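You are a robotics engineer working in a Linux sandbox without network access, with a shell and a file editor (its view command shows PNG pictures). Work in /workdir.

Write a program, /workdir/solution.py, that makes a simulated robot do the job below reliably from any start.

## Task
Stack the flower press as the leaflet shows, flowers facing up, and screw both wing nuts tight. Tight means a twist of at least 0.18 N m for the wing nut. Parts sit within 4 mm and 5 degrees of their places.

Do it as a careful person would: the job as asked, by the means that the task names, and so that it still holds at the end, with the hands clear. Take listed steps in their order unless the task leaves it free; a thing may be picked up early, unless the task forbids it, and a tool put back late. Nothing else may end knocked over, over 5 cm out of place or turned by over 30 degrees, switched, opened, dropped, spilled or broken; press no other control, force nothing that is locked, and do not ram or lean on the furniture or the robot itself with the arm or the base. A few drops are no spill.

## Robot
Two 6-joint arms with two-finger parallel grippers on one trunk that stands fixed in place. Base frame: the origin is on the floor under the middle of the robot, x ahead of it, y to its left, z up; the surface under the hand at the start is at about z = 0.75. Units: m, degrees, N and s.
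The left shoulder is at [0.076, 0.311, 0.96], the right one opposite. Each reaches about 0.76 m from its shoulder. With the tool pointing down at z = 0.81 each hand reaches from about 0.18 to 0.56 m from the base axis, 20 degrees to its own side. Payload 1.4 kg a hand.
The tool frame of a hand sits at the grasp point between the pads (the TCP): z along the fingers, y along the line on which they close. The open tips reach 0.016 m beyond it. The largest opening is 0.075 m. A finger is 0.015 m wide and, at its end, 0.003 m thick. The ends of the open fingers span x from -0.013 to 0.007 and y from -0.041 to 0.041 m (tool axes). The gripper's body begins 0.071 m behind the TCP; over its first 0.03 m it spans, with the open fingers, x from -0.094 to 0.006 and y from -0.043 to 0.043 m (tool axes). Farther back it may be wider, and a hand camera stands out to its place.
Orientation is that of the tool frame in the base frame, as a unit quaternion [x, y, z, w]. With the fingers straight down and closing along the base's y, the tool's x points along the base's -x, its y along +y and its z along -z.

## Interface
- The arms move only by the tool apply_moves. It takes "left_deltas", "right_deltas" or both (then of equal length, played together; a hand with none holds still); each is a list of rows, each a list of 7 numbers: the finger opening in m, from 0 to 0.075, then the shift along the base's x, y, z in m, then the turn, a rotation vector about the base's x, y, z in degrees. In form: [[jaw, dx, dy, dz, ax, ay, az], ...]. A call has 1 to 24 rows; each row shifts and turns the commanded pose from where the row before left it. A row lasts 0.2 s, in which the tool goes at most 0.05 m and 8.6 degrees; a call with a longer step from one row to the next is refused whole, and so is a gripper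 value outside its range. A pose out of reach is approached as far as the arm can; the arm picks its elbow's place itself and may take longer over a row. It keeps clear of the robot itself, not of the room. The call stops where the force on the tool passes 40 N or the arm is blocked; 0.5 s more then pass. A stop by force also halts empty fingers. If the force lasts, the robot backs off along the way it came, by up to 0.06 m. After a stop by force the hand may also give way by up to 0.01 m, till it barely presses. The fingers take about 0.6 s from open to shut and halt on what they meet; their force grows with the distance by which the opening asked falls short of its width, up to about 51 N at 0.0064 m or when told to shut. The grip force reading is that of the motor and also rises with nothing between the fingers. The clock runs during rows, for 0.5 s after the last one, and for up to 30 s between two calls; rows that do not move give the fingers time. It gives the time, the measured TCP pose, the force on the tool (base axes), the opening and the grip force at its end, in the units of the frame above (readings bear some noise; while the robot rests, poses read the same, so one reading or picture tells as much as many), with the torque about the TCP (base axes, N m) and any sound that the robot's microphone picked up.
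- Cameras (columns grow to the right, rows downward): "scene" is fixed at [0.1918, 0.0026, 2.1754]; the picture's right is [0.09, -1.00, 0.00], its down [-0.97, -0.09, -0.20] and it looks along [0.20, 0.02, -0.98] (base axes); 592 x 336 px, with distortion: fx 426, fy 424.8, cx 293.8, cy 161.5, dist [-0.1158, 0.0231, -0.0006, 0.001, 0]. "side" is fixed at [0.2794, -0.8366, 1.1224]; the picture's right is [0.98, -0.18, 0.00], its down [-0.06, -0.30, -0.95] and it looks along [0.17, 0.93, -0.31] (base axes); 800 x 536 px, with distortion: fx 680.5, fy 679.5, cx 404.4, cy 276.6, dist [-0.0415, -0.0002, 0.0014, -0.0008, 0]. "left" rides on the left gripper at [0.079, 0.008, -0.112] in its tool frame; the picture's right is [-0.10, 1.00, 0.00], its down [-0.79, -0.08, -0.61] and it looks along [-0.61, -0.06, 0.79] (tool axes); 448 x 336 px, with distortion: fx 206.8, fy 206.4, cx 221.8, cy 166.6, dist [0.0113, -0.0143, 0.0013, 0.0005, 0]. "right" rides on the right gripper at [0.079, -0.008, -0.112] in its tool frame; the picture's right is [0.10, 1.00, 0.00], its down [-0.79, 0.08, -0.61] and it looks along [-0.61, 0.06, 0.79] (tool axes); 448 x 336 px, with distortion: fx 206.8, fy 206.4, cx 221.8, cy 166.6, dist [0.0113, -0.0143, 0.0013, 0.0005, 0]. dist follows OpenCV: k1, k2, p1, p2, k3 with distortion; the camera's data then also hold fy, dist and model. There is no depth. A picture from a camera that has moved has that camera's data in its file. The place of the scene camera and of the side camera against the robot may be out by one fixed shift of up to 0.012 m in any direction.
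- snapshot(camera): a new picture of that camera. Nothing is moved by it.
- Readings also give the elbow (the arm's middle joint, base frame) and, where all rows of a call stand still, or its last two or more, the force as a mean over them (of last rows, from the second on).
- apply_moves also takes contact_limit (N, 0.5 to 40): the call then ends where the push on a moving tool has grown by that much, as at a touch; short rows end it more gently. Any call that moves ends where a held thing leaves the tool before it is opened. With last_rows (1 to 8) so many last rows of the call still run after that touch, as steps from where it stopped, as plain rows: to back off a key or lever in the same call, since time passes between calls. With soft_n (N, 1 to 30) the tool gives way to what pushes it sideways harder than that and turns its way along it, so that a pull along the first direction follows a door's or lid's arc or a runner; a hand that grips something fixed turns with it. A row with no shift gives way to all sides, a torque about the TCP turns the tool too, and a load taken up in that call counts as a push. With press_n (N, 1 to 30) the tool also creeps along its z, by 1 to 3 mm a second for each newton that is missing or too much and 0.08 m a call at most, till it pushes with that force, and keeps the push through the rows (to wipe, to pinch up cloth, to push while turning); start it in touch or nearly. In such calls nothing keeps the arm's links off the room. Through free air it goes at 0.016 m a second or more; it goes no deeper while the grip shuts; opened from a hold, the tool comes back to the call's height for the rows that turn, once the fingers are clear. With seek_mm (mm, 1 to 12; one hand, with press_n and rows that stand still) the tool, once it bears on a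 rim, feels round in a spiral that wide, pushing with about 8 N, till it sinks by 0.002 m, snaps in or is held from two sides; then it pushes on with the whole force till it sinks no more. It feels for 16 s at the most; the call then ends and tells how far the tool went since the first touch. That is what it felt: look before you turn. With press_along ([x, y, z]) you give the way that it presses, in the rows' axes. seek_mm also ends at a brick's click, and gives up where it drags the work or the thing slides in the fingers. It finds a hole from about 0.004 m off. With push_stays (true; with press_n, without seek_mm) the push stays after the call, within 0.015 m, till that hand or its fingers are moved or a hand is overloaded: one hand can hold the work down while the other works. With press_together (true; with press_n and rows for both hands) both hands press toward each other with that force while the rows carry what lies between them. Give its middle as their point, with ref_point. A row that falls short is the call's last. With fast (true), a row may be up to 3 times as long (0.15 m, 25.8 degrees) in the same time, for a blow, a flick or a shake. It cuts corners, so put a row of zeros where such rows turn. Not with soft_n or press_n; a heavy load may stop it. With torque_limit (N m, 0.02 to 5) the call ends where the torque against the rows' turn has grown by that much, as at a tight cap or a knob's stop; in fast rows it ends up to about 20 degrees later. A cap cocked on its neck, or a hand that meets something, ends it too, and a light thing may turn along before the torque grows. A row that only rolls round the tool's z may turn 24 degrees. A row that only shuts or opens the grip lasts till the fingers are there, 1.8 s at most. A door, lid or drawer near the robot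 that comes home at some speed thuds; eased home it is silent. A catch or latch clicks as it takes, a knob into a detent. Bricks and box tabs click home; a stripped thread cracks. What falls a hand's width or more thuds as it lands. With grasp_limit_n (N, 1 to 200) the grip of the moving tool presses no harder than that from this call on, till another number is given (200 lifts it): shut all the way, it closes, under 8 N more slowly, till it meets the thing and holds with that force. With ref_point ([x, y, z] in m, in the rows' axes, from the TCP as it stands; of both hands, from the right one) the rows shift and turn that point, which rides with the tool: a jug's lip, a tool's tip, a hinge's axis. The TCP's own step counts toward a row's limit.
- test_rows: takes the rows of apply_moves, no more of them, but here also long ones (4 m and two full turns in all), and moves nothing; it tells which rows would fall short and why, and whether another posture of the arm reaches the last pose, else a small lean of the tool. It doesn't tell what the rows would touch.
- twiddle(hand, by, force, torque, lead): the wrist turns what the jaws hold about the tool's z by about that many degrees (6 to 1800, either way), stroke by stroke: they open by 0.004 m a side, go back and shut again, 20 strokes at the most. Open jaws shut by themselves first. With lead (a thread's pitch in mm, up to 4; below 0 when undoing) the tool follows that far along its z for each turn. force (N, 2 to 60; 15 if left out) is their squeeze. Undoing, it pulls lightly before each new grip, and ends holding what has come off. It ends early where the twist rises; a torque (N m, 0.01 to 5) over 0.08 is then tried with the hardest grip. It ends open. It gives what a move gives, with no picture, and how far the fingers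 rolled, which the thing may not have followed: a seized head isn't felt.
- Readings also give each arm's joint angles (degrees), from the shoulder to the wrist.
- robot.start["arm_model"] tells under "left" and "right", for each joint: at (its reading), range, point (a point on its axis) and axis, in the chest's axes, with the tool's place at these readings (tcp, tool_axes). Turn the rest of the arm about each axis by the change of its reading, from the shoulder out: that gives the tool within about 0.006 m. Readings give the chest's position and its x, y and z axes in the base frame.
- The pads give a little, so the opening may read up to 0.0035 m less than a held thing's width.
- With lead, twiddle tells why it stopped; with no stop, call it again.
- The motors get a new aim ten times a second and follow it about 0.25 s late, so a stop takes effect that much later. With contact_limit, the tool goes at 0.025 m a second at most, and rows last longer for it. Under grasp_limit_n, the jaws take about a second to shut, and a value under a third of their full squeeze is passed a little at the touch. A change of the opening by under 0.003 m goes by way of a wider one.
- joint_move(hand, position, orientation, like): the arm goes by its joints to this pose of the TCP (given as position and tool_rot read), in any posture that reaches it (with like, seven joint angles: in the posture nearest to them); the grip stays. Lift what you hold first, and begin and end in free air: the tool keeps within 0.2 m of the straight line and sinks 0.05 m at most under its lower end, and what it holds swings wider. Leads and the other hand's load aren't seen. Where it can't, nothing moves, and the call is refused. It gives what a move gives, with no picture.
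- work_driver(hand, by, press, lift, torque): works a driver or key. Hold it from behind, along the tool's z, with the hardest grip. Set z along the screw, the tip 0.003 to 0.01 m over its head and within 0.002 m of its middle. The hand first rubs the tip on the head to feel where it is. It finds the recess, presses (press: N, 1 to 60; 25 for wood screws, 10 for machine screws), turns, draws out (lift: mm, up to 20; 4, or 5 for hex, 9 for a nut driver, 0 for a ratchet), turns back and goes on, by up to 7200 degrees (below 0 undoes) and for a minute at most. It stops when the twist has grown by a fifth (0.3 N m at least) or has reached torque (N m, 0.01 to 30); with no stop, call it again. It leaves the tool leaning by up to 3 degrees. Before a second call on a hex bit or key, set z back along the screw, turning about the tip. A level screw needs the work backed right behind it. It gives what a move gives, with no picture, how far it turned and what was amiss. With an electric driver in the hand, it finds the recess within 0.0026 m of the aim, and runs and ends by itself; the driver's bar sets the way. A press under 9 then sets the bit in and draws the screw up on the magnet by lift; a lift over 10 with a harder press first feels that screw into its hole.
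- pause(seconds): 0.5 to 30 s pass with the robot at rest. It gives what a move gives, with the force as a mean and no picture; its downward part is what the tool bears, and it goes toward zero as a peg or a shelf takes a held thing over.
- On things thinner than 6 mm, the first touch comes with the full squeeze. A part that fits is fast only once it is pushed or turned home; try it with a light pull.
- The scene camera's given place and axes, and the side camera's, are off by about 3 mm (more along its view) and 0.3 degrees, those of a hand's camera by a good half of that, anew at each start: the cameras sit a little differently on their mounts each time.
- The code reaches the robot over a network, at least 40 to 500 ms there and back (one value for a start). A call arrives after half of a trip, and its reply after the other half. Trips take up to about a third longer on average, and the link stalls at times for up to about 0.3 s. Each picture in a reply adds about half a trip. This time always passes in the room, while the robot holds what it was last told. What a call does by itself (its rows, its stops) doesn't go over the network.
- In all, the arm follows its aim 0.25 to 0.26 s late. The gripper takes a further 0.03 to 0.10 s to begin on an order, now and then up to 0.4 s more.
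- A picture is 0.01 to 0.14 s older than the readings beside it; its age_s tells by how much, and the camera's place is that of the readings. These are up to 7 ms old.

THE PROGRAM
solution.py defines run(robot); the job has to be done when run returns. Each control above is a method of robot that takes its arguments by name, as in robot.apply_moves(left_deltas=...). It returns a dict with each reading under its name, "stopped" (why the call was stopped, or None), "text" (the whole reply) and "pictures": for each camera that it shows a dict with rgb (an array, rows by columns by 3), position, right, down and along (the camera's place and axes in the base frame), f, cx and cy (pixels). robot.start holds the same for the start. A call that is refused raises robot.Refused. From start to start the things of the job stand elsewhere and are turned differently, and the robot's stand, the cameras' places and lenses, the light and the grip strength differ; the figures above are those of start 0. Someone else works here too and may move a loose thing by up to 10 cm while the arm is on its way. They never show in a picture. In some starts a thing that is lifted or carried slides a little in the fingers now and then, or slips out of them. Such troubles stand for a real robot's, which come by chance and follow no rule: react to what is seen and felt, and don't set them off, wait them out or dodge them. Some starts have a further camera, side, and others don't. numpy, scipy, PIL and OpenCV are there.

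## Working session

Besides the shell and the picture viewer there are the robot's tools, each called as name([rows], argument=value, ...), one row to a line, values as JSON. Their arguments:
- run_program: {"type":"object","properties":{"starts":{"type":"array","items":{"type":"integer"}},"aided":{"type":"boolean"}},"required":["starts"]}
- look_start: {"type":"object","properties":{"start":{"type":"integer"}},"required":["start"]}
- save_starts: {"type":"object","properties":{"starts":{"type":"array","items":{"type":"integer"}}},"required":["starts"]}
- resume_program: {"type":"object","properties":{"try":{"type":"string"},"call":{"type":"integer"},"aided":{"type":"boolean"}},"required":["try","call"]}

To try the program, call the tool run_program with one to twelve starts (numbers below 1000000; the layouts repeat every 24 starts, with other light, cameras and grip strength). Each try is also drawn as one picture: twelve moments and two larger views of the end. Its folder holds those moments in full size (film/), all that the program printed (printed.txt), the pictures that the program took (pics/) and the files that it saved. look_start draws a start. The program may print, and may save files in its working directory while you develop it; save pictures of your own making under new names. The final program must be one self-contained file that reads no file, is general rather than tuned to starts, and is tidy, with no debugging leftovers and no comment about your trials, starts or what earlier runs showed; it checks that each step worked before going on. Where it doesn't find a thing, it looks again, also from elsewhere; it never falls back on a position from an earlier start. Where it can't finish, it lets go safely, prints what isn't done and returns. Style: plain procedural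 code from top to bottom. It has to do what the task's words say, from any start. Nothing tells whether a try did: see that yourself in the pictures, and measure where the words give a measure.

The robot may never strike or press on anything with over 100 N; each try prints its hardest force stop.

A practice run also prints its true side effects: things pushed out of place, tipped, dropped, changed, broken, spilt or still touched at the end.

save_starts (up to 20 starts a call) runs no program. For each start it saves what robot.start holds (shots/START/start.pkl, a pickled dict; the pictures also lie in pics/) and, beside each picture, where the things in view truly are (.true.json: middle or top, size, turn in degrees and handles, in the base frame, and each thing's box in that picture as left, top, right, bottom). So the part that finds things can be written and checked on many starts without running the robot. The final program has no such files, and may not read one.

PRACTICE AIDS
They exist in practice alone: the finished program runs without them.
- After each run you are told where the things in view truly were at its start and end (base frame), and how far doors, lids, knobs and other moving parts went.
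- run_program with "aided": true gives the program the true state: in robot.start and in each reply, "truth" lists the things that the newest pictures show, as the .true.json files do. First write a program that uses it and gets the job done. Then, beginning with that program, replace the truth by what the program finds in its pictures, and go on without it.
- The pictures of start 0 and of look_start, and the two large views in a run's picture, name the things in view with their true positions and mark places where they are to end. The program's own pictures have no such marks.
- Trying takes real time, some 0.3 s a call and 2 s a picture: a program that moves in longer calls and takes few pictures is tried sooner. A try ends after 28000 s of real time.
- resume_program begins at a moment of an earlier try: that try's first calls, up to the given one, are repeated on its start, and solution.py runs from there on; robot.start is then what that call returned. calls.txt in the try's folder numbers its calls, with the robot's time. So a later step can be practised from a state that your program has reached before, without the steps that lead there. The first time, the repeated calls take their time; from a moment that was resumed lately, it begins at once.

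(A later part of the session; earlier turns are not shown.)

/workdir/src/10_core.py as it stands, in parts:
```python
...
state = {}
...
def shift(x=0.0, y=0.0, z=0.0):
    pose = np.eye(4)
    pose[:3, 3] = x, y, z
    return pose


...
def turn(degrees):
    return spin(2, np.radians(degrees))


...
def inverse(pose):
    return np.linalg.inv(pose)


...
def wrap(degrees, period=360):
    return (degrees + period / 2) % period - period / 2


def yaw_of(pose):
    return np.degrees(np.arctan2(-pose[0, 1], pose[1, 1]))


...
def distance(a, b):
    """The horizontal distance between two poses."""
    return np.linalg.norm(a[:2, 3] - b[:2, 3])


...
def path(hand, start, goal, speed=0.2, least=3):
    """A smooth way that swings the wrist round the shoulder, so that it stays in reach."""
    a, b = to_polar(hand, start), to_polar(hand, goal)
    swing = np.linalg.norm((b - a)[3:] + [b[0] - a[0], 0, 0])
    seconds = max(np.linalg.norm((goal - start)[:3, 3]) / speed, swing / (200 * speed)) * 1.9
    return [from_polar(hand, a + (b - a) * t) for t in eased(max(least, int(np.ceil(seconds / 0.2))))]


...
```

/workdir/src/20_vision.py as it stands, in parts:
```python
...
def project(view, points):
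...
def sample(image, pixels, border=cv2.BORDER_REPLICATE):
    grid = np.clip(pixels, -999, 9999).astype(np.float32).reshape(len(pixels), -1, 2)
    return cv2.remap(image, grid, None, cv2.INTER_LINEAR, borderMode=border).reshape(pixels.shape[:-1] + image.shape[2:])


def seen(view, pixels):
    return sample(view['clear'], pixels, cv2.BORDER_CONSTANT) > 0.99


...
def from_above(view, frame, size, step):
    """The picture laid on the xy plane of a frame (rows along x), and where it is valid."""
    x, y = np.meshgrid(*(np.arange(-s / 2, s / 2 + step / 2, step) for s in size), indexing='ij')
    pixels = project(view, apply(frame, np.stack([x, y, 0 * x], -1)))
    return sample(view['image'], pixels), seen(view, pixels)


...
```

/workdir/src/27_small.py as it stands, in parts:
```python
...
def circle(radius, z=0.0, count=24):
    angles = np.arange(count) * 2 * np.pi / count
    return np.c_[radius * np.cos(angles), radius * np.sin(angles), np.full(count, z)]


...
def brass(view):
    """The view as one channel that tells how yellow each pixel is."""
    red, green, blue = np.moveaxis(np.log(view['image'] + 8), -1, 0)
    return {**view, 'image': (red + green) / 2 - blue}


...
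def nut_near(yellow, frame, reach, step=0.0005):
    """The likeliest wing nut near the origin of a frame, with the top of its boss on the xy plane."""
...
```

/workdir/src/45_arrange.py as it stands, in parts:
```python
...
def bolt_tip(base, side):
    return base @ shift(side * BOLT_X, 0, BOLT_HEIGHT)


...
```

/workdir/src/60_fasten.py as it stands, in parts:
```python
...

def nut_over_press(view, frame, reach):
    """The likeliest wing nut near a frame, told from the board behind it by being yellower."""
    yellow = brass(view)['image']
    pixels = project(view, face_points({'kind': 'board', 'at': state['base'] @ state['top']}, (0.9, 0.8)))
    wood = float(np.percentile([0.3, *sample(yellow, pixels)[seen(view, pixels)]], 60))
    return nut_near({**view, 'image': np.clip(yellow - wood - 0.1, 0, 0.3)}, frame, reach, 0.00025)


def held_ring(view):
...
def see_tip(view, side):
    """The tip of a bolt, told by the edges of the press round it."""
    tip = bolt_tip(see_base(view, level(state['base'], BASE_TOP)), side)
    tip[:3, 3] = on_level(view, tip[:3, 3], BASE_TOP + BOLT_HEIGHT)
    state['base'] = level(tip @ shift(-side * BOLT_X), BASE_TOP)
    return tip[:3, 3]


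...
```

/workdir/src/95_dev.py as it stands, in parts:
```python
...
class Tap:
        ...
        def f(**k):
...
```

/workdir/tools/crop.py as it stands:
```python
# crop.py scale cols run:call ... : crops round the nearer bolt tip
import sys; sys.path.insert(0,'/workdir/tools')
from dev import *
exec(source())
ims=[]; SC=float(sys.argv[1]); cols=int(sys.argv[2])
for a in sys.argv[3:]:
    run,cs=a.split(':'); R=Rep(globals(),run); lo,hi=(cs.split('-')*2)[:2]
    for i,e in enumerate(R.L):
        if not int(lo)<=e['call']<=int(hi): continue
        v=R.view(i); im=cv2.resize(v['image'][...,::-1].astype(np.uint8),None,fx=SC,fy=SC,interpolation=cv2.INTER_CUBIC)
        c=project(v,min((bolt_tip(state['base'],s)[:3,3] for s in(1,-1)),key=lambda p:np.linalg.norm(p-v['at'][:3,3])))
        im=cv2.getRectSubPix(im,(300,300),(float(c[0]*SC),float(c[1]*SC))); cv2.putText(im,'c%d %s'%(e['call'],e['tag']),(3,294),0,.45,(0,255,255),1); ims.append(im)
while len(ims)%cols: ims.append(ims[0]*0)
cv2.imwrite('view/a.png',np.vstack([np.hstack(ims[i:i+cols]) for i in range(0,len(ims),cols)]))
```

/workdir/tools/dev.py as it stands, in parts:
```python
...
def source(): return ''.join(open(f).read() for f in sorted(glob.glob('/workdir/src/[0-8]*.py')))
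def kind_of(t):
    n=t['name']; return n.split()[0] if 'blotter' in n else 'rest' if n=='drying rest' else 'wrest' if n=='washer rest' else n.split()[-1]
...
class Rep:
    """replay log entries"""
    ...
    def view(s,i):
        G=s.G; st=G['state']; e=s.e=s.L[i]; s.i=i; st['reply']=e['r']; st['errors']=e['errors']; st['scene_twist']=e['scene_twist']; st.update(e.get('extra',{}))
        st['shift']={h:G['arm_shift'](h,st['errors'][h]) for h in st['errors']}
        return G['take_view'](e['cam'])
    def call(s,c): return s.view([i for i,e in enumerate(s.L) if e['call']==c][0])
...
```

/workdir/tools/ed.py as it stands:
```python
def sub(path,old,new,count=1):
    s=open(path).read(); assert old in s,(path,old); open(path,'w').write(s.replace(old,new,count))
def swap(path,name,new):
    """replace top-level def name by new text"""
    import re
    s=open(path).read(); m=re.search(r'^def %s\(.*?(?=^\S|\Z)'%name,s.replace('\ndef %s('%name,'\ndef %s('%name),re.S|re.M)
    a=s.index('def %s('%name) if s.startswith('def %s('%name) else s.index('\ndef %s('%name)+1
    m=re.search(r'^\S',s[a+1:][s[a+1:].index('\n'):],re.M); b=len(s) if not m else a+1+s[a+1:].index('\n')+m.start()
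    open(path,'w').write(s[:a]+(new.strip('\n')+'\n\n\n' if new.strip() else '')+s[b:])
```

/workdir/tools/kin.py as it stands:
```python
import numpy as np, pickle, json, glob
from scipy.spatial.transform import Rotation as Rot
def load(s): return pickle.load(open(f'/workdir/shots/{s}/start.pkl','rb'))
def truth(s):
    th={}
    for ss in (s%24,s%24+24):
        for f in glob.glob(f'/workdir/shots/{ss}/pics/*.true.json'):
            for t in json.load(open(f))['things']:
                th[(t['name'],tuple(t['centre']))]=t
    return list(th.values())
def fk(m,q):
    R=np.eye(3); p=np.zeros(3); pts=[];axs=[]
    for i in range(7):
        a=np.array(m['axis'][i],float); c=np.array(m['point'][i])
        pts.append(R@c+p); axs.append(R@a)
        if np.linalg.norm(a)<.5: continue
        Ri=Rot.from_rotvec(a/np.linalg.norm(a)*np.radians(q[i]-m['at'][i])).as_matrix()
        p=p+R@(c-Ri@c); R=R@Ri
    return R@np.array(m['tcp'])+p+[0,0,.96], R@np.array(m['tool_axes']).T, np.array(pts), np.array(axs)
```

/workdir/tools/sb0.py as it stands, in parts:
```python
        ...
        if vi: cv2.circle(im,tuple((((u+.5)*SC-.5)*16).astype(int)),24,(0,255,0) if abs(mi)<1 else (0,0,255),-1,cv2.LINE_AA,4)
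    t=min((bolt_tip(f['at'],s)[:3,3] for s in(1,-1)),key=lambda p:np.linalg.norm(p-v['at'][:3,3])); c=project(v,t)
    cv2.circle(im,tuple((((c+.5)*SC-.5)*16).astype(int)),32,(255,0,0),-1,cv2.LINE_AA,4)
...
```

View /workdir/view/a.png

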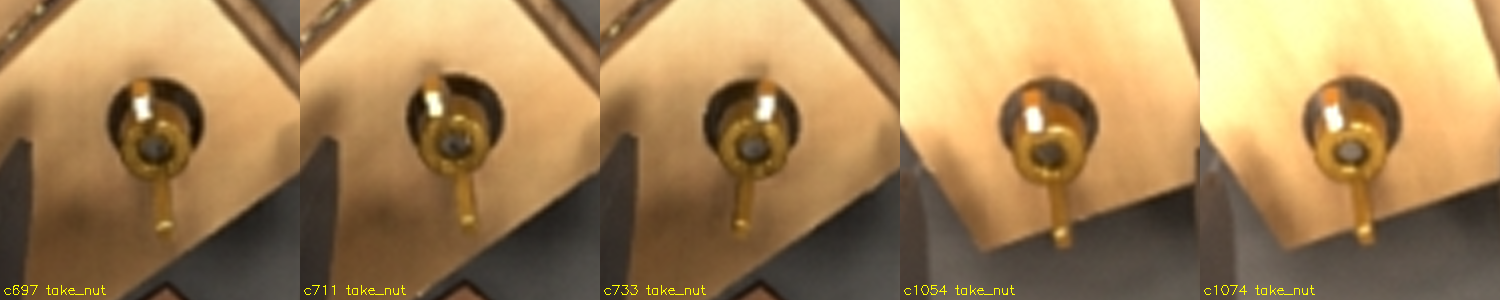

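```bash
cd /workdir && cat > tools/nb0.py <<'E'
# nut-on-bolt replay
import sys; sys.path.insert(0,'/workdir/tools')
from dev import *
exec(source())
ims=[]
for a in sys.argv[1:]:
    run,c=a.split(':'); R=Rep(globals(),run); v=R.call(int(c)); side=min((1,-1),key=lambda s:distance(bolt_tip(state['base'],s),v['tool'])); old=bolt_tip(state['base'],side)
    fr=shift(*see_tip(v,side)[:2],state['nuts'][side]['height']); f=nut_over_press(v,fr,.004)
    print(a,'%.2f'%f['fit'],((fr-old)[:2,3]*1e3).round(1),((f['at']-fr)[:2,3]*1e3).round(1))
    fr=fr@turn(yaw_of(v['tool'])); im=from_above(v,fr,(.06,.06),.00025)[0]; y=from_above(brass(v),fr,(.06,.06),.00025)[0]
    ims.append(np.vstack([im[...,::-1],np.dstack([y*170]*3)]).clip(0,255).astype(np.uint8))
cv2.imwrite('view/a.png',np.hstack(ims))
E
python3 tools/nb0.py 029_start2:711 029_start2:1054 029_start2:1074; python3 tools/sb0.py 2.5 029_start2:1054 029_start2:1074 | cut -c1-250; cp view/a.png view/b.png; python3 tools/nb0.py 029_start2:711 029_start2:1054 029_start2:1074 >/dev/null; python3 - <<'E'
import cv2,numpy as np
a=cv2.imread('/workdir/view/a.png'); b=cv2.imread('/workdir/view/b.png')[:,:1000]; a=cv2.resize(a,(630,420)); cv2.imwrite('/workdir/view/a.png',np.hstack([b,a]))
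E
```

```text
029_start2:711 0.78 [-0.1 -0.7] [0.5 0.5]
029_start2:1054 0.66 [-0.9  0.6] [1.2 0. ]
029_start2:1074 0.50 [-1.2  0.4] [4. 4.]
029_start2:1054 take_nut True [(0.93, [0.8, nan, 0.9, 1.0], [2.3, -0.3, -3.0]), (0.95, [0.8, nan, 1.0, 1.0], [2.6, -0.3, -3.3]), (0.92, [0.8, nan, 0.9, 1.0], [2.1, -0.2, -2.9])]
029_start2:1074 take_nut True [(0.94, [0.9, nan, 0.9, 1.0], [2.1, -0.2, -2.8]), (0.95, [0.9, nan, 1.0, 1.0], [2.2, -0.2, -2.9]), (0.94, [0.9, nan, 0.9, 1.0], [1.9, -0.1, -2.7])]
```

View /workdir/view/a.png

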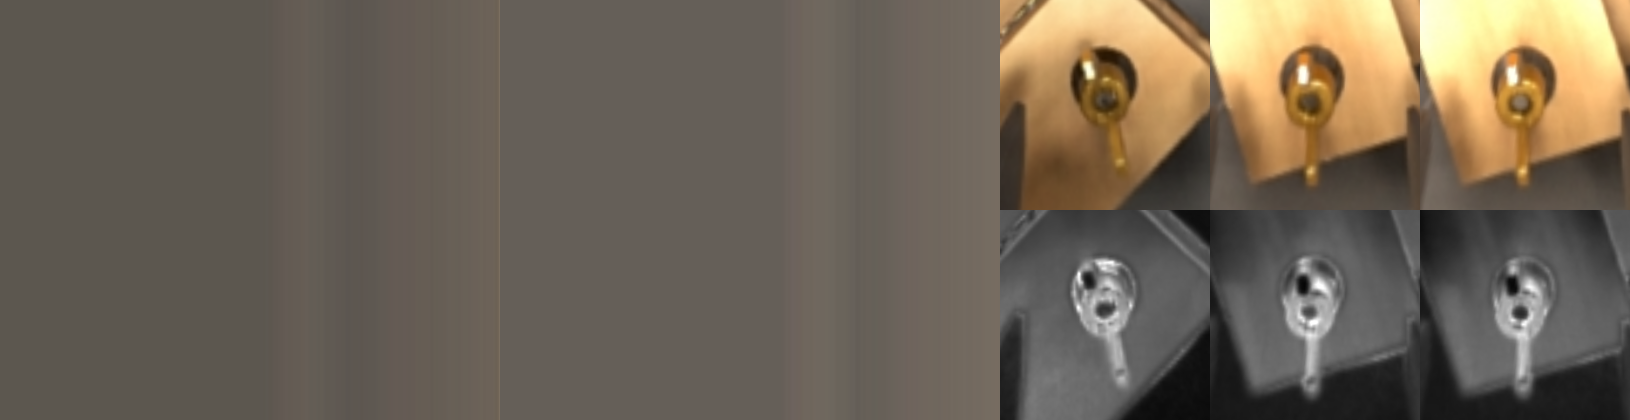

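```bash
cd /workdir && cat > /tmp/e1.py <<'E'
import sys; sys.path.insert(0,'/workdir/tools')
from ed import *
swap('src/60_fasten.py','nut_over_press','''
def nut_over_press(view, frame, reach):
    """The likeliest wing nut near a frame, told from the wood round it by being yellower."""
    yellow = brass(view)['image']
    pixels = project(view, frame[:3, 3] + np.r_[circle(0.016), circle(0.021)])
    wood = float(np.percentile([0.3, *sample(yellow, pixels)[seen(view, pixels)]], 70))
    return nut_near({**view, 'image': np.clip(yellow - wood - 0.05, 0, 0.3)}, frame, reach, 0.00025)
''')
sub('tools/sb0.py',"np.linalg.norm(p-v['at'][:3,3]))","np.linalg.norm(p-v['tool'][:3,3]))")
sub('tools/crop.py',"np.linalg.norm(p-v['at'][:3,3]))","np.linalg.norm(p-v['tool'][:3,3]))")
E
cat > tools/nb1.py <<'E'
import sys; sys.path.insert(0,'/workdir/tools')
from dev import *
exec(source())
for run in sys.argv[1:]:
    R=Rep(globals(),run); P=[];N=[];H=[]
    for i,e in enumerate(R.L):
        tag=e['tag']; h=e['extra']['held']
        if not(tag in('take_nut','put_on_washer') or tag=='gap_now' and h['kind']=='nut'): continue
        v=R.view(i); side=min((1,-1),key=lambda s:distance(bolt_tip(state['base'],s),v['tool']))
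        try:
            if tag=='gap_now':
                fr=v['tool']@h['at']; f=nut_over_press(v,fr,.005); H.append((round(float(f['fit']),2),((inverse(v['tool'])@f['at'])[:2,3]*1e3).round(1).tolist())); continue
            fr=shift(*see_tip(v,side)[:2],state['nuts'][side]['height'] if tag=='take_nut' else .808); f=nut_over_press(v,fr,.004)
        except Trouble: continue
        if tag=='take_nut':
            t=min((t for t in e['truth'] if kind_of(t)=='nut'),key=lambda t:np.linalg.norm(fr[:2,3]-t['centre'][:2])); P.append((round(float(f['fit']),2),round(wrap(yaw_of(f['at'])-t['yaw'],180))))
        else: N.append(round(float(f['fit']),2))
    print(run,'on bolt',P,'\n  none',N,'\n  held',H)
E
python3 /tmp/e1.py; python3 tools/nb1.py 029_start2 025_start3 025_start4 & python3 tools/nb1.py 026_start2 026_start1 > /tmp/o2; wait; cat /tmp/o2
```

```text
029_start2 on bolt [(0.84, 3), (0.79, 3), (0.81, 2), (0.82, 2), (0.83, 2), (0.75, -8), (0.77, -5), (0.77, -9), (0.78, 5), (0.78, 4), (0.77, 0), (0.8, 2), (0.78, 4), (0.88, 1), (0.89, 0), (0.91, -1), (0.9, 2), (0.9, 0), (0.88, -3), (0.85, -3), (0.85, 2)] 
  none [0.17, 0.15] 
  held [(0.87, [0.4, 1.5]), (0.9, [0.6, 1.5]), (0.9, [0.6, 1.5]), (0.83, [3.1, 1.5]), (0.86, [1.0, -0.8]), (0.89, [0.8, -0.8]), (0.88, [0.8, -0.8]), (0.88, [0.0, -0.8]), (0.89, [0.0, -0.8])]
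025_start3 on bolt [] 
  none [0.01, 0.15] 
  held [(0.92, [0.2, -0.0])]
025_start4 on bolt [] 
  none [0.15, 0.39] 
  held [(0.88, [1.1, 0.7])]
026_start2 on bolt [(0.8, -2), (0.8, -1), (0.82, 5), (0.81, 6), (0.82, 7), (0.81, 8), (0.82, 8), (0.79, 4), (0.76, -1), (0.77, -10), (0.74, -7), (0.74, -6)] 
  none [0.06, -0.01] 
  held [(0.86, [1.3, 1.5]), (0.89, [1.8, 1.5]), (0.9, [1.6, 1.5]), (0.84, [1.6, 1.0]), (0.85, [1.8, 1.8]), (0.83, [3.6, 1.5])]
026_start1 on bolt [] 
  none [0.29, 0.0] 
  held [(0.84, [0.8, 1.0]), (0.86, [0.7, 1.0]), (0.89, [-0.5, 1.0]), (0.87, [-0.3, 1.0]), (0.82, [1.2, 0.9]), (0.83, [0.4, 0.8]), (0.81, [-0.7, 0.3]), (0.85, [1.3, 0.7])]
```

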